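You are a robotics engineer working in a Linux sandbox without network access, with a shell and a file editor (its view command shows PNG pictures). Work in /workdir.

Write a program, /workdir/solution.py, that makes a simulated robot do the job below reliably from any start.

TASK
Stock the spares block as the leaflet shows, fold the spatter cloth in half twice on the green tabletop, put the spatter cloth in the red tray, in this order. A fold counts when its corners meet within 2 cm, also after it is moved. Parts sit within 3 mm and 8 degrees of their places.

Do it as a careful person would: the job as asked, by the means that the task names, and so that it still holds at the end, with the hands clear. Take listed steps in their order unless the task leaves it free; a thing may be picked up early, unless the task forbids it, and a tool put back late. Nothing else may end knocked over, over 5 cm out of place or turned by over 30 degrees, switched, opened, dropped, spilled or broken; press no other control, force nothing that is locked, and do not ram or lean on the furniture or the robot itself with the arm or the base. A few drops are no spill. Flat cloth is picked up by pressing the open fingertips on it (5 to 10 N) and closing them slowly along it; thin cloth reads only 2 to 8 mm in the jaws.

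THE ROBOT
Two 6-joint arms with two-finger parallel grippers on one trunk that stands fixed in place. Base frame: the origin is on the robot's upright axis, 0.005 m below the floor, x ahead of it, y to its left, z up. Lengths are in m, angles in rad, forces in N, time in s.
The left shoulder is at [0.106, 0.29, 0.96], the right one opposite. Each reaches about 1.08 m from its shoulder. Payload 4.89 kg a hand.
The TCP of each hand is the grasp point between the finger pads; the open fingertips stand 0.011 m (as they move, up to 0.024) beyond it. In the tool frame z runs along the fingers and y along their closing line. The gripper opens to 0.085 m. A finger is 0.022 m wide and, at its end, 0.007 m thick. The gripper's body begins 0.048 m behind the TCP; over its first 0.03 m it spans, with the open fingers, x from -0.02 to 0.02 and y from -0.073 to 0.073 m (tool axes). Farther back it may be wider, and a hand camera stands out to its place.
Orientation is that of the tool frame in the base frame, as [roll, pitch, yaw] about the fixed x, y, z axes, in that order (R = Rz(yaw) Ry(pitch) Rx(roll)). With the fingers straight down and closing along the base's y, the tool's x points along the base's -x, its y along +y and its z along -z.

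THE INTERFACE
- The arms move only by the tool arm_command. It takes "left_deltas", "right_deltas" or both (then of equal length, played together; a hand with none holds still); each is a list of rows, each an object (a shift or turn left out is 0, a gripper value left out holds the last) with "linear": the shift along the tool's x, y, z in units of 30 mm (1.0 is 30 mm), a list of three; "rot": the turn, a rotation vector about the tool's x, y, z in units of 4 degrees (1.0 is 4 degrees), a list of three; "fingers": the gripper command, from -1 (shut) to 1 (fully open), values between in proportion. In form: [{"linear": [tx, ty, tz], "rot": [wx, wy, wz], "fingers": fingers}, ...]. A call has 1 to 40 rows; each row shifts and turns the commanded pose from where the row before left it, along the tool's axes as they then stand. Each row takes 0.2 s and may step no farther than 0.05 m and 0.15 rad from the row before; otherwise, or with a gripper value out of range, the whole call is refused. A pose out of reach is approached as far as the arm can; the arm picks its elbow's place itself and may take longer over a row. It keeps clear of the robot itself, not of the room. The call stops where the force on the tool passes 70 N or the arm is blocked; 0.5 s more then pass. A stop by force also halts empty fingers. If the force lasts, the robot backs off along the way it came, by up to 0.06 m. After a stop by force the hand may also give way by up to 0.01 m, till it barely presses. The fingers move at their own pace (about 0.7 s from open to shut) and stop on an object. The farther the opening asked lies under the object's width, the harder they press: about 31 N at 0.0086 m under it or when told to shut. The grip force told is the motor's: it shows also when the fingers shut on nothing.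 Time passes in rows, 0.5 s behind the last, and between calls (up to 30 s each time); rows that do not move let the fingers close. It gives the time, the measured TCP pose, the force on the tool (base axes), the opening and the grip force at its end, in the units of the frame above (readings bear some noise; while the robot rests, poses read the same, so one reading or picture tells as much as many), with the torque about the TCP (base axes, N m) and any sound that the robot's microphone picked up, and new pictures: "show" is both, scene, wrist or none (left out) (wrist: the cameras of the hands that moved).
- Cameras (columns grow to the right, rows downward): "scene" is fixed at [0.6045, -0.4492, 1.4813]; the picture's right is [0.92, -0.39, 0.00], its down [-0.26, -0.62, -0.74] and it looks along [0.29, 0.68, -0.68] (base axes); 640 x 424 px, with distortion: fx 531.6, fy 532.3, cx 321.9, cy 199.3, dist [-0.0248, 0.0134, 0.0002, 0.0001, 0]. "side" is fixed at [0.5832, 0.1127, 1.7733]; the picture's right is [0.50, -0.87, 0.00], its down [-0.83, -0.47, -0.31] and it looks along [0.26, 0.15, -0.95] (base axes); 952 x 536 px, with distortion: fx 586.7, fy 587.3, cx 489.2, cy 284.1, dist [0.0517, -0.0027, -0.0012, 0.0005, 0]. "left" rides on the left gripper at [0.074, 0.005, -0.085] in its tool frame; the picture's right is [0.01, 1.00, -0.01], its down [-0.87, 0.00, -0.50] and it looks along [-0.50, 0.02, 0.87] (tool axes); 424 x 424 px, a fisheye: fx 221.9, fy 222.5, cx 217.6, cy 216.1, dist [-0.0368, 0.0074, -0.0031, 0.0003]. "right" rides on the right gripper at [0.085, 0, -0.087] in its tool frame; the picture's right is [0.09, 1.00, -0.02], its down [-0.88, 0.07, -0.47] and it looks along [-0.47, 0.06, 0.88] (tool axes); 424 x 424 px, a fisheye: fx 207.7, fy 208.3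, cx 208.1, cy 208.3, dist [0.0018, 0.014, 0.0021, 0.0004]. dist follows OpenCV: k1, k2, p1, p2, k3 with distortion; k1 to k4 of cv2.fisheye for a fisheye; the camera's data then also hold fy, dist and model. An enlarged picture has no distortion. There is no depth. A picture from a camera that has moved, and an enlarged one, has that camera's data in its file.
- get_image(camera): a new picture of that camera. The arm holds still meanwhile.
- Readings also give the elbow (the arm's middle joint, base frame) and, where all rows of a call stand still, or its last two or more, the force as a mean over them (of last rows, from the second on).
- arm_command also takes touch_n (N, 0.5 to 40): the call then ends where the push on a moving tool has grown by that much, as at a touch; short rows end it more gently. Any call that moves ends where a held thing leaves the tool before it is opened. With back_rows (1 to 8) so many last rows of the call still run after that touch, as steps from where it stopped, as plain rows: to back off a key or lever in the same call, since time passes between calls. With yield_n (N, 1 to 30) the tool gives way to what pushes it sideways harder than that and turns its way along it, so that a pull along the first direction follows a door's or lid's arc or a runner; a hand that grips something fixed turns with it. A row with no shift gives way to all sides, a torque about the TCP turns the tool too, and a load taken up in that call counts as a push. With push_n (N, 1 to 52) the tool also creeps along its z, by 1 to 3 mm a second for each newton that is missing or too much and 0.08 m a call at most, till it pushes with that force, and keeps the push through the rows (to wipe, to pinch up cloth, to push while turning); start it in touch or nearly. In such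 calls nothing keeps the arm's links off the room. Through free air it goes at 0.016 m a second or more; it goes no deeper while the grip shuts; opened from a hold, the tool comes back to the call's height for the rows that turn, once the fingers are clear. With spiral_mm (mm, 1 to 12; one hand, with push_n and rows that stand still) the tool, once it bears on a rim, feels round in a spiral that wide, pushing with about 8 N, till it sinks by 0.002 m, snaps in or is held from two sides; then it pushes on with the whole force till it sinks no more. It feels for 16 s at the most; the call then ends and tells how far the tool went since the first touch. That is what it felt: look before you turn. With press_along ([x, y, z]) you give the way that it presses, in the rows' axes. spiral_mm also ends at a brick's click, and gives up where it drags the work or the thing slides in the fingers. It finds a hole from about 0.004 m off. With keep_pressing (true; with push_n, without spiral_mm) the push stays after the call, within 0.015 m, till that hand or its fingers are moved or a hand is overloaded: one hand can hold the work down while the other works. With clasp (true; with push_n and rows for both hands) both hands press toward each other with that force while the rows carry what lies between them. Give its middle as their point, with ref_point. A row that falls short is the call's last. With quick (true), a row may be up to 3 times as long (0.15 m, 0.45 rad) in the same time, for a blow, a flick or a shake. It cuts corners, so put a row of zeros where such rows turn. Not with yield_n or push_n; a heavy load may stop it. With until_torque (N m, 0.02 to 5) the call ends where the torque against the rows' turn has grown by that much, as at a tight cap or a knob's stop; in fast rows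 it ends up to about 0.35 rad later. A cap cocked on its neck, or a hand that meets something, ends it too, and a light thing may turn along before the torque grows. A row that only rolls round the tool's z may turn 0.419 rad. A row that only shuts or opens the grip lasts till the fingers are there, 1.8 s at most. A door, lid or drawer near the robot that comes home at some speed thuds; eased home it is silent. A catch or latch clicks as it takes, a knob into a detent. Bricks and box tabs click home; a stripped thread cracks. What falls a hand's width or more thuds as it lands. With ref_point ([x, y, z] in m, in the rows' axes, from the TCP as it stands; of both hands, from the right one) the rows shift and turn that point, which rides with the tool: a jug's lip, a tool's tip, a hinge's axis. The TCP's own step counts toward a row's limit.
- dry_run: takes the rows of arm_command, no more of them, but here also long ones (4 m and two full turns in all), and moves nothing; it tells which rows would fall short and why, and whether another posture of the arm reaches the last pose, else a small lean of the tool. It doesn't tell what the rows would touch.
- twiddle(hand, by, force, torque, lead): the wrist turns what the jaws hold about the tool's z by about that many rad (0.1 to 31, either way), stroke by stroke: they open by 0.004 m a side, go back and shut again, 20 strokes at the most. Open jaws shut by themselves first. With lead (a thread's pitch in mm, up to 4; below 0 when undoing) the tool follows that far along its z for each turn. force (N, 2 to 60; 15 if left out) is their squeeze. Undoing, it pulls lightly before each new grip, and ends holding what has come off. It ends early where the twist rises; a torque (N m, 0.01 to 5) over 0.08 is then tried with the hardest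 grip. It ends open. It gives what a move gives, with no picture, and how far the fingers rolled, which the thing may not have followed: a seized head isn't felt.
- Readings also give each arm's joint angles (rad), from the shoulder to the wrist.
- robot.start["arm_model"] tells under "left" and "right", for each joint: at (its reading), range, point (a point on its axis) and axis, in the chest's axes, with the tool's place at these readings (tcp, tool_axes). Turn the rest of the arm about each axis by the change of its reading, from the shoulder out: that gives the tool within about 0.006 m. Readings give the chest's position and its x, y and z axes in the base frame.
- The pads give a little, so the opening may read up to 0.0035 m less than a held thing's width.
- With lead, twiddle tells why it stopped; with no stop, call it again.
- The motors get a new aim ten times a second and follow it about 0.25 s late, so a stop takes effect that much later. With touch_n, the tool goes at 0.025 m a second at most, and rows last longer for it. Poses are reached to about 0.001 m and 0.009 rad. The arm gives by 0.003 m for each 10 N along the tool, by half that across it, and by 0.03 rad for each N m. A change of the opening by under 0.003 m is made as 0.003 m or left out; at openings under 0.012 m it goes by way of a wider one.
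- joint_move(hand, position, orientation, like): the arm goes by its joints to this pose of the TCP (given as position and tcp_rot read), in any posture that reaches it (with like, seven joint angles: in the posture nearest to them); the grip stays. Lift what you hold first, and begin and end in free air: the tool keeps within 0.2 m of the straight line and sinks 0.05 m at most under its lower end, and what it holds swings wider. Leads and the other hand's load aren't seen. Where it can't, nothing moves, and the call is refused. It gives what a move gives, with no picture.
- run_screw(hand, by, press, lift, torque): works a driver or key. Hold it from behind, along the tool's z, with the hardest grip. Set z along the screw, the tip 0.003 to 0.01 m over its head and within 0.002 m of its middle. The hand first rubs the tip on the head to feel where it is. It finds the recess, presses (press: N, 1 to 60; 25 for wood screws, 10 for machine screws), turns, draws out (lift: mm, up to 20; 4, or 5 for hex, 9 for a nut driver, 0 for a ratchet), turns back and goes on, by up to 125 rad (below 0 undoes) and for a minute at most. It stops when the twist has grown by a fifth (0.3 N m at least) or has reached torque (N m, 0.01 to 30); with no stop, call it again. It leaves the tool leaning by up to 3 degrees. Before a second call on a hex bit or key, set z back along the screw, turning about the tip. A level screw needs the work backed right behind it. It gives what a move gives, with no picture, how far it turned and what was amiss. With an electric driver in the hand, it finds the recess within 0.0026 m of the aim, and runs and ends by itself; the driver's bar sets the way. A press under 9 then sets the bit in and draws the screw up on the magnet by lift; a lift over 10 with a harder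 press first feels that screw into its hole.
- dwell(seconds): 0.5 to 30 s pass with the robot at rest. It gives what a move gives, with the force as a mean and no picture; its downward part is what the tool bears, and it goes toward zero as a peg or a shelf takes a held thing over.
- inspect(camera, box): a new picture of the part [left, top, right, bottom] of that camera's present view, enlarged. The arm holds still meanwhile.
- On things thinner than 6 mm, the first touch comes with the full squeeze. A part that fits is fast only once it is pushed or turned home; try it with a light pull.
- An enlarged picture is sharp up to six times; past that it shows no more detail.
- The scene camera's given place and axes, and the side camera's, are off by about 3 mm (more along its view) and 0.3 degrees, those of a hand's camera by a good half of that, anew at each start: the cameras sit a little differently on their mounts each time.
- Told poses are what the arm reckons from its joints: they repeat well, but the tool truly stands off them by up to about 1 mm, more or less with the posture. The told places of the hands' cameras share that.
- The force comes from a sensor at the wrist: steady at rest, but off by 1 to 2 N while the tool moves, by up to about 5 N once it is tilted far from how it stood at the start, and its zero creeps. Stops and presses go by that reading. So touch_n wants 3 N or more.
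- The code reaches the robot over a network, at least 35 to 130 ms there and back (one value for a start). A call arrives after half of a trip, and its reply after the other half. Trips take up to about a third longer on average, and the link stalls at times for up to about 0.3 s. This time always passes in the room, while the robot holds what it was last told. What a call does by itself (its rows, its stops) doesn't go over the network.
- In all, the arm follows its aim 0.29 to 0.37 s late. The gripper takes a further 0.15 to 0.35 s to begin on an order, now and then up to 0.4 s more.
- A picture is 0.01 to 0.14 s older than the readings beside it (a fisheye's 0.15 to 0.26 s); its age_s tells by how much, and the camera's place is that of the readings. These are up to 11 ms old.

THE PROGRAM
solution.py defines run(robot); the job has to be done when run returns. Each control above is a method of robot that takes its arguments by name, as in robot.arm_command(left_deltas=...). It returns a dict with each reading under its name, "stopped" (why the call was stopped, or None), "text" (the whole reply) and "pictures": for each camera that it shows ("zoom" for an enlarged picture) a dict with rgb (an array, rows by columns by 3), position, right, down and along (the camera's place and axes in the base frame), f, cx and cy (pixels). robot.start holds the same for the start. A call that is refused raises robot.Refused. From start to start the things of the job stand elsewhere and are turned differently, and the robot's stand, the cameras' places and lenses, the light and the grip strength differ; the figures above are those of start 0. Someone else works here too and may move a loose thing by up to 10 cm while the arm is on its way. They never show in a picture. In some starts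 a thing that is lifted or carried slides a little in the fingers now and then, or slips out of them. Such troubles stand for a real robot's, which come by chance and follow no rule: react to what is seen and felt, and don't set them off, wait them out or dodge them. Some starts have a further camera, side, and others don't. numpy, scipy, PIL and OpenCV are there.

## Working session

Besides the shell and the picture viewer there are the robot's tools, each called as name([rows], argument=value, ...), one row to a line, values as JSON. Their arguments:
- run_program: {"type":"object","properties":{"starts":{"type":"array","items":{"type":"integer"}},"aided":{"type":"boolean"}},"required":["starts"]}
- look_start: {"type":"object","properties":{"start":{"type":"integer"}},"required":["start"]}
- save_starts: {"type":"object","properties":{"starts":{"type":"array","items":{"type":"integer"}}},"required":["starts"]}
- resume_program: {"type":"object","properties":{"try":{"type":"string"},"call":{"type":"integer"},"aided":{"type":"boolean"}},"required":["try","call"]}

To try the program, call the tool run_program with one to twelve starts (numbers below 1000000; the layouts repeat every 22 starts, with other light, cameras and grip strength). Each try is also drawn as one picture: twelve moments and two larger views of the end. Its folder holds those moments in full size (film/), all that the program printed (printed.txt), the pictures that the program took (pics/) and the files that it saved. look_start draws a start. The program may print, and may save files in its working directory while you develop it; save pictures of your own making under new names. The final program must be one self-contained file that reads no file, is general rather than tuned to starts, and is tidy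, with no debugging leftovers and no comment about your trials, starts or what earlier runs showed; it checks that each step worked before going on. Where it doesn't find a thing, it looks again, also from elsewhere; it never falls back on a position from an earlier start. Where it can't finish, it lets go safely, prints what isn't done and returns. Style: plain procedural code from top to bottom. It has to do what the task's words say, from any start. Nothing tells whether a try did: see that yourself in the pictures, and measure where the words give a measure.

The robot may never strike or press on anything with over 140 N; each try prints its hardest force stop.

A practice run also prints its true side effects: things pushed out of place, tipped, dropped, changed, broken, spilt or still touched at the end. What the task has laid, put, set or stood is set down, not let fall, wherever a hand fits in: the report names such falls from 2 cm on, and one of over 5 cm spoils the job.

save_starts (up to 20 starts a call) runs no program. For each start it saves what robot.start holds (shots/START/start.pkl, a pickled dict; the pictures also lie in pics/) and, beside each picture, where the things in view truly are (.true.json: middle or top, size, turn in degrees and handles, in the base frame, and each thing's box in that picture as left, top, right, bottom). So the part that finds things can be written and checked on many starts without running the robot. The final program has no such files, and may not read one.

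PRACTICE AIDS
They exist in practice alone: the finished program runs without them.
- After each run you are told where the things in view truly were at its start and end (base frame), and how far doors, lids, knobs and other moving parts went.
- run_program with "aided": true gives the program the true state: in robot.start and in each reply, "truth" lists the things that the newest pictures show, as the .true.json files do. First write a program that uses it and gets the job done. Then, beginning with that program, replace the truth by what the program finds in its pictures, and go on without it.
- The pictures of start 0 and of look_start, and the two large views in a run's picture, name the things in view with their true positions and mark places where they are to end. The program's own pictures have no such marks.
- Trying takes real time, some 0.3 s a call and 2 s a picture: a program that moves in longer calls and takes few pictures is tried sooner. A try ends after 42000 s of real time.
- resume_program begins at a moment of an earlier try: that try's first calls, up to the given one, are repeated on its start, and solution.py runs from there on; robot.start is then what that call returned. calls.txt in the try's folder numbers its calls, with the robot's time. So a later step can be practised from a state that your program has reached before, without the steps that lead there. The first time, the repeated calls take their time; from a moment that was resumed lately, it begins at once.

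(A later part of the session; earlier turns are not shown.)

View /workdir/runs/072_start172/film.png

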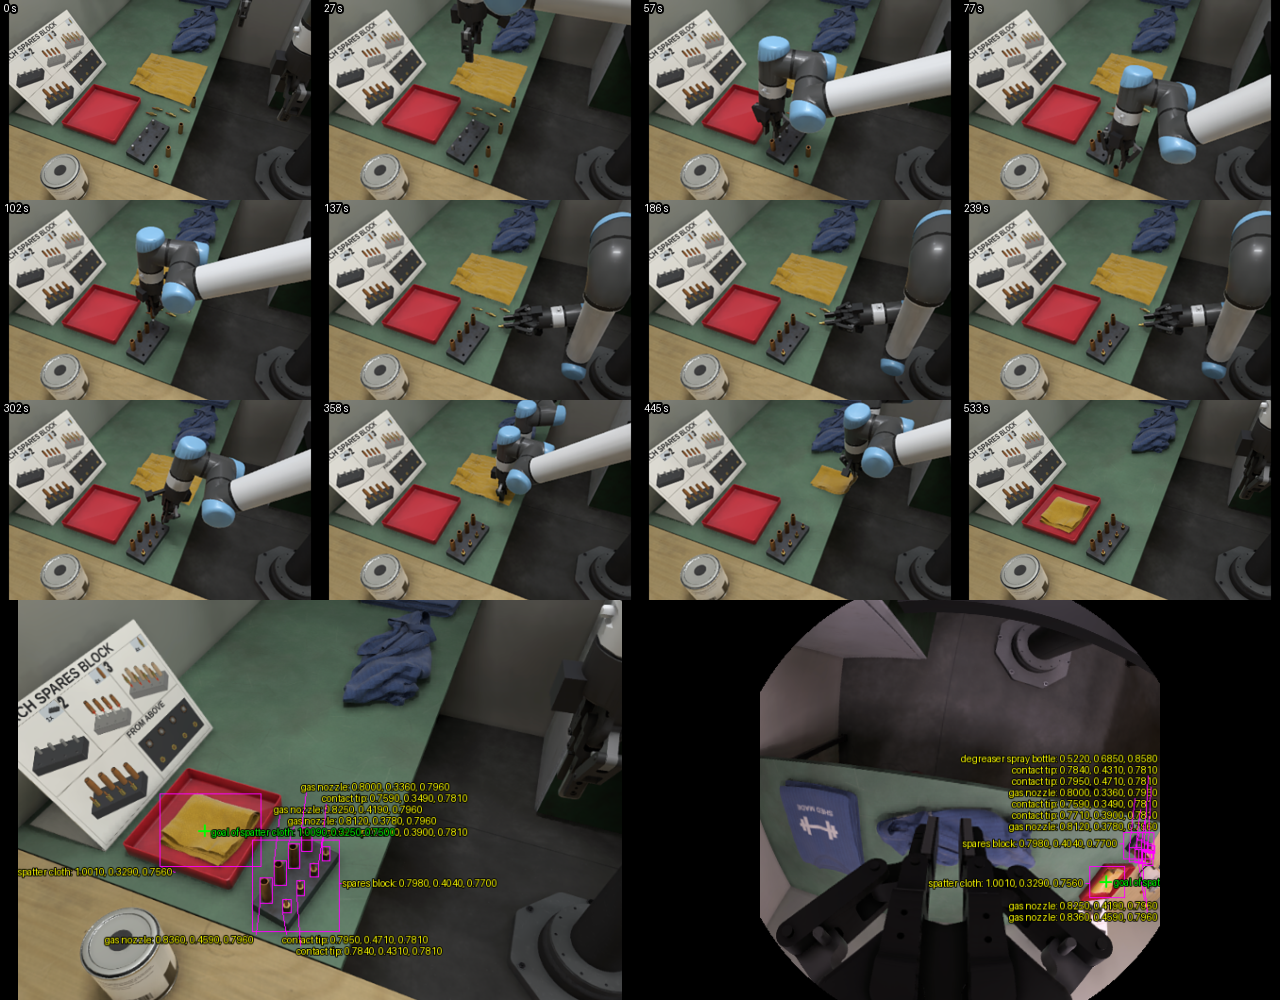

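```bash
cd /workdir && ls runs | tail -12 && cmp solution.py tmp/solution_072.py && wc solution.py && for d in runs/072_*; do echo == $d; cat $d/printed.txt; done; ls src tmp | head -100
```

```text
071_start142
071_start149
072_start170
072_start171
072_start172
072_start173
072_start174
072_start175
072_start176
072_start177
072_start178
072_start179
 1769 10749 85743 solution.py
== runs/072_start170
== runs/072_start171
== runs/072_start172
== runs/072_start173
== runs/072_start174
== runs/072_start175
== runs/072_start176
== runs/072_start177
== runs/072_start178
== runs/072_start179
src:
a_base.py
c_plan.py
d_see.py
dev.py
dev2.py
e_survey.py
f_parts.py
g_cloth.py
h_run.py
x1.py
x10.py
x11.py
x12.py
x13.py
x14.py
x15.py
x16.py
x17.py
x18.py
x19.py
x2.py
x20.py
x21.py
x22.py
x23.py
x24.py
x3.py
x4.py
x5.py
x6.py
x7.py
x8.py
x9.py
xc.py
xf.py
xs.py

tmp:
cols.py
ed.py
env.py
g_cloth_043.py
g_cloth_066.py
g_cloth_pin.py
g_cloth_pinch.py
g_cloth_pull.py
g_cloth_turn.py
ims.pkl
kin.py
kin2.py
kin3.py
lay.py
lay2.py
m.png
m2.png
mont.py
mounts.pkl
plantest.py
q1.py
q2.py
q3.py
r1.py
r10.py
r11.py
r12.py
r13.py
r14.py
r15.py
r16.py
r2.py
r3.py
r4.py
r5.py
r6.py
r7.py
r8.py
r9.py
rec.py
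s1.py
s10.py
s11.py
s12.py
s13.py
s2.py
s2.txt
s3.py
s4.py
s5.py
s6.py
s7.py
s8.py
s9.py
solution_072.py
state.py
t1.py
t2.py
t3.py
t4.py
t5.py
```

```bash
cd /workdir && sed -n 1,420p solution.py
```

```text
import math

import cv2
import numpy as np
from scipy import ndimage
from scipy.optimize import least_squares
from scipy.spatial.transform import Rotation

UP = np.array([0.0, 0.0, 1.0])
HANDS = ("left", "right")
FULL_OPENING = 0.085
TRUNK_FRONT, TRUNK_TOP = 0.155, 0.8
USUAL_TABLE_HEIGHT = 0.75

# What the program knows at the moment: the robot, its last readings and what it has seen.
S = {}


# ---------------------------------------------------------------- geometry

def unit(v):
    v = np.asarray(v, float)
    return v / max(np.linalg.norm(v), 1e-12)


def cross(a, b):
    return np.array([a[1] * b[2] - a[2] * b[1], a[2] * b[0] - a[0] * b[2], a[0] * b[1] - a[1] * b[0]])


def heading(angle):
    return np.array([math.cos(angle), math.sin(angle), 0.0])


def bearing(direction):
    return math.atan2(direction[1], direction[0])


def at_height(point, z):
    return np.array([point[0], point[1], z])


def turn(axis, angle):
    return Rotation.from_rotvec(unit(axis) * angle).as_matrix()


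def tool_frame(along, closing):
    """Orientation with the fingers along one direction and closing along another."""
    z = unit(along)
    y = unit(closing - z * (closing @ z))
    return np.column_stack([cross(y, z), y, z])


# ---------------------------------------------------------------- the arms

def read_arm(start, hand):
    """Link lengths of an arm, from the model that the robot gives."""
    model = start["arm_model"][hand]
    point, axis = np.array(model["point"]), np.array(model["axis"])
    side = axis[1]
    flat = point - np.outer(point @ side, side)
    tcp = np.array(model["tcp"])
    return {"shoulder": np.array(start["chest position"]) + point[0],
            "upper": np.linalg.norm(flat[3] - flat[1]),
            "fore": np.linalg.norm(flat[4] - flat[3]),
            "offset": (point[5] - point[0]) @ side,
            "wrist": abs((point[6] - point[5]) @ axis[5]),
            "tool": abs((tcp - point[5]) @ axis[6]),
            "bend": model["range"][4],
            "roll": model["range"][6][1]}


def wrist_axes(hand, p, z):
    """The wrist's middle, the normal of the arm's plane and the axis of the fifth joint."""
    arm = S["arm"][hand]
    middle = p - arm["tool"] * z
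    d = middle - arm["shoulder"]
    azimuth = math.atan2(d[1], d[0]) - math.asin(arm["offset"] / max(math.hypot(d[0], d[1]), 0.15))
    side = heading(azimuth + math.pi / 2)
    return middle, side, unit(cross(z, side))


def posture(hand, p, R):
    """How much reach is to spare at a pose, the last joint's angle and the places of the wrist joints."""
    arm = S["arm"][hand]
    middle, side, fifth = wrist_axes(hand, p, R[:, 2])
    second = middle - arm["wrist"] * fifth
    first = second - arm["offset"] * side
    spare = arm["upper"] + arm["fore"] - np.linalg.norm(first - arm["shoulder"])
    roll = math.atan2(fifth @ R[:, 1], -fifth @ R[:, 0])
    return spare, roll, (middle, second, first)


def rolled(hand, p, z, roll):
    """The orientation with the fingers along z and the last joint at the given angle."""
    fifth = wrist_axes(hand, p, z)[2]
    x = -fifth * math.cos(roll) - cross(z, fifth) * math.sin(roll)
    return np.column_stack([x, cross(z, x), z])


def reaches(hand, p, R, margin=0.012):
    """Whether the arm takes a pose inside its joints' ranges, clear of the trunk and of the wrist's singular posture."""
    arm = S["arm"][hand]
    spare, roll, (middle, second, first) = posture(hand, p, R)
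    side = (second - first) / arm["offset"]
    if not margin < spare < 0.6 or abs(roll) > arm["roll"] - 0.08 or abs(side @ R[:, 2]) > 0.85:
        return False
    if min(math.hypot(max(x - TRUNK_FRONT, 0), max(z - TRUNK_TOP, 0)) for x, _, z in (middle, second, first)) < 0.073:
        return False
    span = np.linalg.norm(first - arm["shoulder"])
    bend = (math.acos((first - arm["shoulder"])[2] / span)
            + math.acos((arm["fore"] ** 2 + span ** 2 - arm["upper"] ** 2) / (2 * arm["fore"] * span))
            + math.atan2(R[:, 2] @ cross(side, UP), -R[2, 2]))
    return arm["bend"][0] + 0.1 < bend < arm["bend"][1] - 0.1


def note(reply):
    """Keep the readings of a reply."""
    for hand in HANDS:
        if hand + "_position" in reply:
            S["pose"][hand] = (np.array(reply[hand + "_position"], float),
                               Rotation.from_euler("xyz", reply[hand + "_tcp_rot"]).as_matrix())
            S["width"][hand] = reply[hand + "_width"]
            S["grip"][hand] = reply[hand + "_gripper_force"]
    return reply


def between(hand, a, b, count):
    """Poses from a to b; the last joint turns the way that stays inside its range."""
    (p0, R0), (p1, R1) = a, b
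    r0, r1 = posture(hand, p0, R0)[1], posture(hand, p1, R1)[1]
    poses = []
    for t in np.arange(1, count + 1) / count:
        p = p0 + t * (p1 - p0)
        poses.append((p, rolled(hand, p, unit((1 - t) * R0[:, 2] + t * R1[:, 2]), r0 + t * (r1 - r0))))
    return poses


def angle_between(R0, R1):
    return math.acos(np.clip((np.trace(R0.T @ R1) - 1) / 2, -1, 1))


def rows_needed(hand, a, b, step, swing):
    count = max(1, math.ceil(np.linalg.norm(b[0] - a[0]) / step),
                math.ceil(abs(posture(hand, *a)[1] - posture(hand, *b)[1])))
    while count < 200:
        poses = [a] + between(hand, a, b, count)
        fastest = max(angle_between(u[1], v[1]) for u, v in zip(poses, poses[1:]))
        if fastest <= swing:
            break
        count = math.ceil(count * fastest / swing)
    return count


def rows_through(pose, poses, openings):
    rows = []
    for (p0, R0), (p1, R1) in zip([pose] + poses, poses):
        rows.append({"linear": (R0.T @ (p1 - p0) / 0.03).tolist(),
                     "rot": (Rotation.from_matrix(R0.T @ R1).as_rotvec() / math.radians(4)).tolist()})
    for row, opening in zip(rows, openings):
        row["fingers"] = float(np.clip(2 * opening / FULL_OPENING - 1, -1, 1))
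    return rows


def send(paths, openings=(), **options):
    """One call through the poses of each hand. The robot's aim is tracked, or read where it has strayed."""
    deltas = {hand + "_deltas": rows_through(S["aim"][hand], poses, openings) for hand, poses in paths.items()}
    reply = note(S["robot"].arm_command(**deltas, **options))
    for hand, poses in paths.items():
        (p, R), (q, Q) = poses[-1], S["pose"][hand]
        if reply["stopped"] or np.linalg.norm(p - q) > 0.0015:
            p = q
        S["aim"][hand] = (p, Q if angle_between(R, Q) > 0.015 else R)
    return reply


def move_together(routes, step=0.04, swing=0.13, opening=None, **options):
    """Lead each hand through its waypoints, in step with the other; gives the last reply."""
    legs = {hand: list(zip([S["aim"][hand]] + route, route)) for hand, route in routes.items()}
    paths = {hand: [] for hand in routes}
    for ends in zip(*legs.values()):
        count = max(rows_needed(hand, a, b, step, swing) for hand, (a, b) in zip(legs, ends))
        for hand, (a, b) in zip(legs, ends):
            paths[hand] += between(hand, a, b, count)
    for first in range(0, max(len(poses) for poses in paths.values()), 40):
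        reply = send({hand: poses[first:first + 40] for hand, poses in paths.items()},
                     [] if opening is None else [opening], **options)
        if reply["stopped"]:
            break
    return reply


def move(hand, route, **options):
    return move_together({hand: route}, **options)


def arrived(hand, pose, within=0.004):
    p, R = S["pose"][hand]
    return np.linalg.norm(p - pose[0]) < within and angle_between(R, pose[1]) < 0.06


def go(hand, route, **options):
    """Move through free air; whether the hand got there."""
    return not move(hand, route, **options)["stopped"] and arrived(hand, route[-1], 0.008)


def set_fingers(hand, opening):
    send({hand: [S["aim"][hand]]}, [opening])
    return S["width"][hand]


def begin(robot):
    S.clear()
    S.update(robot=robot, pose={}, width={}, grip={}, mount={}, green={}, loose=[], seated={}, scale=1.0,
             top=USUAL_TABLE_HEIGHT, block=None, cloth=None, taken=None,
             arm={hand: read_arm(robot.start, hand) for hand in HANDS})
    note(robot.start)
    S["aim"] = dict(S["pose"])
    S["cameras"] = {name: remounted(picture, name) for name, picture in robot.start["pictures"].items()}


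# ---------------------------------------------------------------- the cameras

def camera_axes(picture):
    return np.column_stack([picture["right"], picture["down"], picture["along"]])


def project(picture, points):
    """Pixels of points of the base frame."""
    c = (np.asarray(points, float) - picture["position"]) @ camera_axes(picture)
    depth = np.maximum(c[..., 2], 1e-3)
    x, y = c[..., 0] / depth, c[..., 1] / depth
    k = picture.get("dist")
    if picture.get("model") == "fisheye":
        r = np.maximum(np.hypot(x, y), 1e-9)
        a = np.arctan(r)
        gain = a * (1 + k[0] * a ** 2 + k[1] * a ** 4 + k[2] * a ** 6 + k[3] * a ** 8) / r
        x, y = x * gain, y * gain
    elif k is not None:
        rr = np.minimum(x * x + y * y, 2.0)
        gain = 1 + k[0] * rr + k[1] * rr ** 2 + k[4] * rr ** 3
        x, y = (x * gain + 2 * k[2] * x * y + k[3] * (rr + 2 * x * x),
                y * gain + k[2] * (rr + 2 * y * y) + 2 * k[3] * x * y)
    return np.stack([picture["f"] * x + picture["cx"], picture.get("fy", picture["f"]) * y + picture["cy"]], -1)


def remounted(picture, camera):
    """A picture with its camera's name, the pose of the hand that bears it, and the correction of its mount."""
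    shift, twist = S["mount"].get(camera, (np.zeros(3), np.zeros(3)))
    axes = camera_axes(picture)
    right, down, along = (axes @ Rotation.from_rotvec(twist).as_matrix()).T
    return dict(picture, position=picture["position"] + axes @ shift, right=right, down=down, along=along,
                camera=camera, hands={hand: (S["pose"][hand], S["width"][hand]) for hand in HANDS})


def look(camera):
    return remounted(S["robot"].get_image(camera=camera)["pictures"][camera], camera)


def present_view(camera):
    """The data of a camera as it stands now."""
    if camera not in S["cameras"]:
        S["cameras"][camera] = look(camera)
    picture = S["cameras"][camera]
    if camera not in HANDS:
        return picture
    (p0, R0), (p, R) = picture["hands"][camera][0], S["pose"][camera]
    return dict(picture, position=p + R @ R0.T @ (picture["position"] - p0),
                **{key: R @ R0.T @ picture[key] for key in ("right", "down", "along")})


def zoom(camera, point, radius):
    """An enlarged picture of what lies within the radius of a point."""
    view = present_view(camera)
    ray = unit(point - view["position"])
    a = unit(cross(ray, view["down"]))
    b = cross(ray, a)
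    pixels = project(view, [point + radius * d for d in (a, -a, b, -b)])
    height, width = view["rgb"].shape[:2]
    low = np.clip(pixels.min(0), 0, [width - 20, height - 20])
    high = np.clip(pixels.max(0), low + 20, [width, height])
    box = [int(round(v)) for v in (*low, *high)]
    return remounted(S["robot"].inspect(camera=camera, box=box)["pictures"]["zoom"], camera)


# ---------------------------------------------------------------- planning a grip

# The parts from the foot up: the outline as (height, radius), the radius that they rest on when lying,
# the height at which they are gripped from the side and the lowest that the fingers reach when gripped end on.
NOZZLE = {"name": "gas nozzle", "waist": 0.022, "lowest": 0.024, "rest": 0.0088, "sunk": 0.0, "opening": 0.032,
          "outline": np.array([(0, 0.0088), (0.038, 0.0088), (0.051, 0.0072)])}
TIP = {"name": "contact tip", "waist": 0.02, "lowest": 0.016, "rest": 0.0059, "sunk": 0.0117, "opening": 0.026,
       "outline": np.array([(0, 0.0039), (0.012, 0.0039), (0.0121, 0.0068), (0.0275, 0.0068), (0.0276, 0.003),
                            (0.038, 0.003), (0.0443, 0.002)])}
KINDS = (NOZZLE, TIP)
# The block's proportions. All of these are multiplied by the scale that is measured on the block.
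BLOCK_LENGTH, BLOCK_WIDTH, BLOCK_HEIGHT, PEG_TOP, PITCH = 0.166, 0.073, 0.0231, 0.0461, 0.0414
PEG_RADIUS, HOLE_RADIUS, NOZZLE_MOUTH = 0.00365, 0.0042, 0.0058
TRAY_RIM, TRAY_FLOOR = 0.038, 0.004
LEAST_SUPPORT = 0.4


def fingertip(opening):
    """How far the fingertips stand beyond the TCP."""
    return float(np.interp(opening, [0.015, 0.03, 0.045, 0.06, 0.085], [0.0241, 0.0235, 0.0217, 0.019, 0.011]))


def tip_pose(point, R, opening):
    """The pose with the middle between the fingertips over a point and their lowest edge at its height."""
    return point - fingertip(opening) * R[:, 2] + (0.011 * abs(R[2, 0]) + (opening / 2 + 0.007) * abs(R[2, 1])) * UP, R


def lean(direction, angle):
    """The direction of fingers that point down and, by the angle, the given way."""
    return unit(at_height(direction, 0)) * math.sin(angle) - UP * math.cos(angle)


def hand_boxes(opening):
    """One half of the hand as boxes in the tool frame, from the fingertip to the camera: low and high corners."""
    gap, end = opening / 2, fingertip(opening)
    boxes = np.array([(-0.011, 0.011, gap, gap + 0.009, end - 0.012, end),
                      (-0.011, 0.011, gap, gap + 0.012, end - 0.025, end - 0.012),
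                      (-0.011, 0.011, gap, gap + 0.016, end - 0.037, end - 0.025),
                      (-0.014, 0.014, gap, gap + 0.024, end - 0.044, end - 0.037),
                      (-0.0195, 0.0195, gap, gap + 0.036, end - 0.056, end - 0.044),
                      (-0.0195, 0.0195, 0.008, 0.062, -0.048, end - 0.056),
                      (-0.02, 0.02, -0.07, 0.07, -0.075, -0.048),
                      (-0.042, 0.042, -0.05, 0.05, -0.2, -0.075),
                      (-0.062, 0.0, -0.04, 0.04, -0.135, -0.085),
                      (0.04, 0.11, -0.03, 0.03, -0.12, -0.07)])
    return boxes[:, 0::2], boxes[:, 1::2]


def hand_points(opening):
    """Points on the hand behind its pads, in the tool frame."""
    low, high = (corner[3:] for corner in hand_boxes(opening))
    return np.array([(x, y, z) for a, b in zip(low, high) for x in (a[0], b[0]) for y in (-b[1], b[1])
                     for z in np.linspace(a[2], b[2], 3)])


def along_part(part, height):
    return part["foot"] + part["axis"] * height * S["scale"]


def standing(part):
    return part["axis"][2] > 0.7


def on_table(depth, side, height=0.0):
    """The point so far behind the table's front edge, at a place along it."""
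    return S["inward"] * (S["front"] + depth) + S["leftward"] * side + UP * (S["top"] + height)


def depth_behind_edge(points):
    return points @ S["inward"] - S["front"]


def on_block(u, v, height):
    """Points given along the block, across it toward the pegs, and above the table."""
    x, y, yaw = S["block"]
    offsets = np.multiply.outer(u, heading(yaw)) + np.multiply.outer(v, heading(yaw + math.pi / 2)) + height * UP
    return np.array([x, y, S["top"]]) + S["scale"] * offsets


def seats(kind, height=BLOCK_HEIGHT):
    """The four places of a kind of part."""
    return on_block((np.arange(4) - 1.5) * PITCH, np.full(4, PITCH / 2 if kind is NOZZLE else -PITCH / 2), height)


def seated_part(kind, index):
    return {"kind": kind, "foot": seats(kind, BLOCK_HEIGHT - kind["sunk"])[index], "axis": UP}


def obstacles(near, without=None):
    """Balls (x, y, z, radius) that fill the known things round a point."""
    balls = []
    for part in S["loose"] + list(S["seated"].values()):
        if part is not without:
            heights, radii = part["kind"]["outline"].T
            balls += [(*along_part(part, h), np.interp(h, heights, radii) * S["scale"])
                      for h in np.linspace(0.004, heights[-1] - 0.004, 7)]
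    u, v = np.meshgrid(np.linspace(-0.5, 0.5, 24) * BLOCK_LENGTH, np.linspace(-0.5, 0.5, 11) * BLOCK_WIDTH)
    balls += [(*p, 0.0) for p in on_block(u.ravel(), v.ravel(), BLOCK_HEIGHT)]
    balls += [(*p, PEG_RADIUS) for drop in (0.003, 0.011, 0.019) for p in seats(NOZZLE, PEG_TOP - drop)]
    corners = S["tray"]
    for a, b in zip(corners, np.roll(corners, 1, 0)):
        balls += [(*at_height(p, S["top"] + TRAY_RIM), 0.003) for p in np.linspace(a, b, 28)]
    balls = np.array(balls)
    return balls[np.linalg.norm(balls[:, :2] - near[:2], axis=1) < 0.16]


def clearance(pose, opening, balls):
    """The least distance of the hand from the balls."""
    q = (balls[:, :3] - pose[0]) @ pose[1]
    q[:, 1] = np.abs(q[:, 1])
    low, high = hand_boxes(opening)
    beyond = np.maximum(low - q[:, None], q[:, None] - high)
    distance = np.linalg.norm(np.maximum(beyond, 0), axis=2) + np.minimum(beyond.max(2), 0)
    return (distance.min(1) - balls[:, 3]).min(initial=0.05)


def room_cost(hand, pose, opening):
    """Infinite where the hand or the wrist would meet the table or what adjoins it; grows beyond the table's ends."""
    p, R = pose
    body = np.vstack([p + hand_points(opening) @ R.T, posture(hand, p, R)[2]])
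    radius = np.append(np.zeros(len(body) - 3), [0.065] * 3)
    height, sideways = body[:, 2] - radius - S["top"], body @ S["leftward"]
    outside = np.maximum(sideways - S["ends"][1], S["ends"][0] - sideways) + radius
    over_table = body @ S["inward"] + radius > S["front"] - 0.011
    if np.any((over_table & (height < 0.003)) | ((outside > -0.03) & (height < 0.02))):
        return math.inf
    return 20 * np.max(outside - 0.05, where=height < 0.29, initial=0.0)


def pose_cost(hand, pose, opening, balls):
    """How awkward a pose is: near to things, leaning, wound up, or out over the table's ends."""
    p, R = pose
    if not (reaches(hand, p, R) and reaches(hand, p + 0.09 * UP, R, 0.004)):
        return math.inf
    gap = clearance(pose, opening, balls)
    return (3 * math.exp(-gap / 0.002) + 0.5 * math.exp(-gap / 0.008) + 1.5 * (1 + R[2, 2])
```

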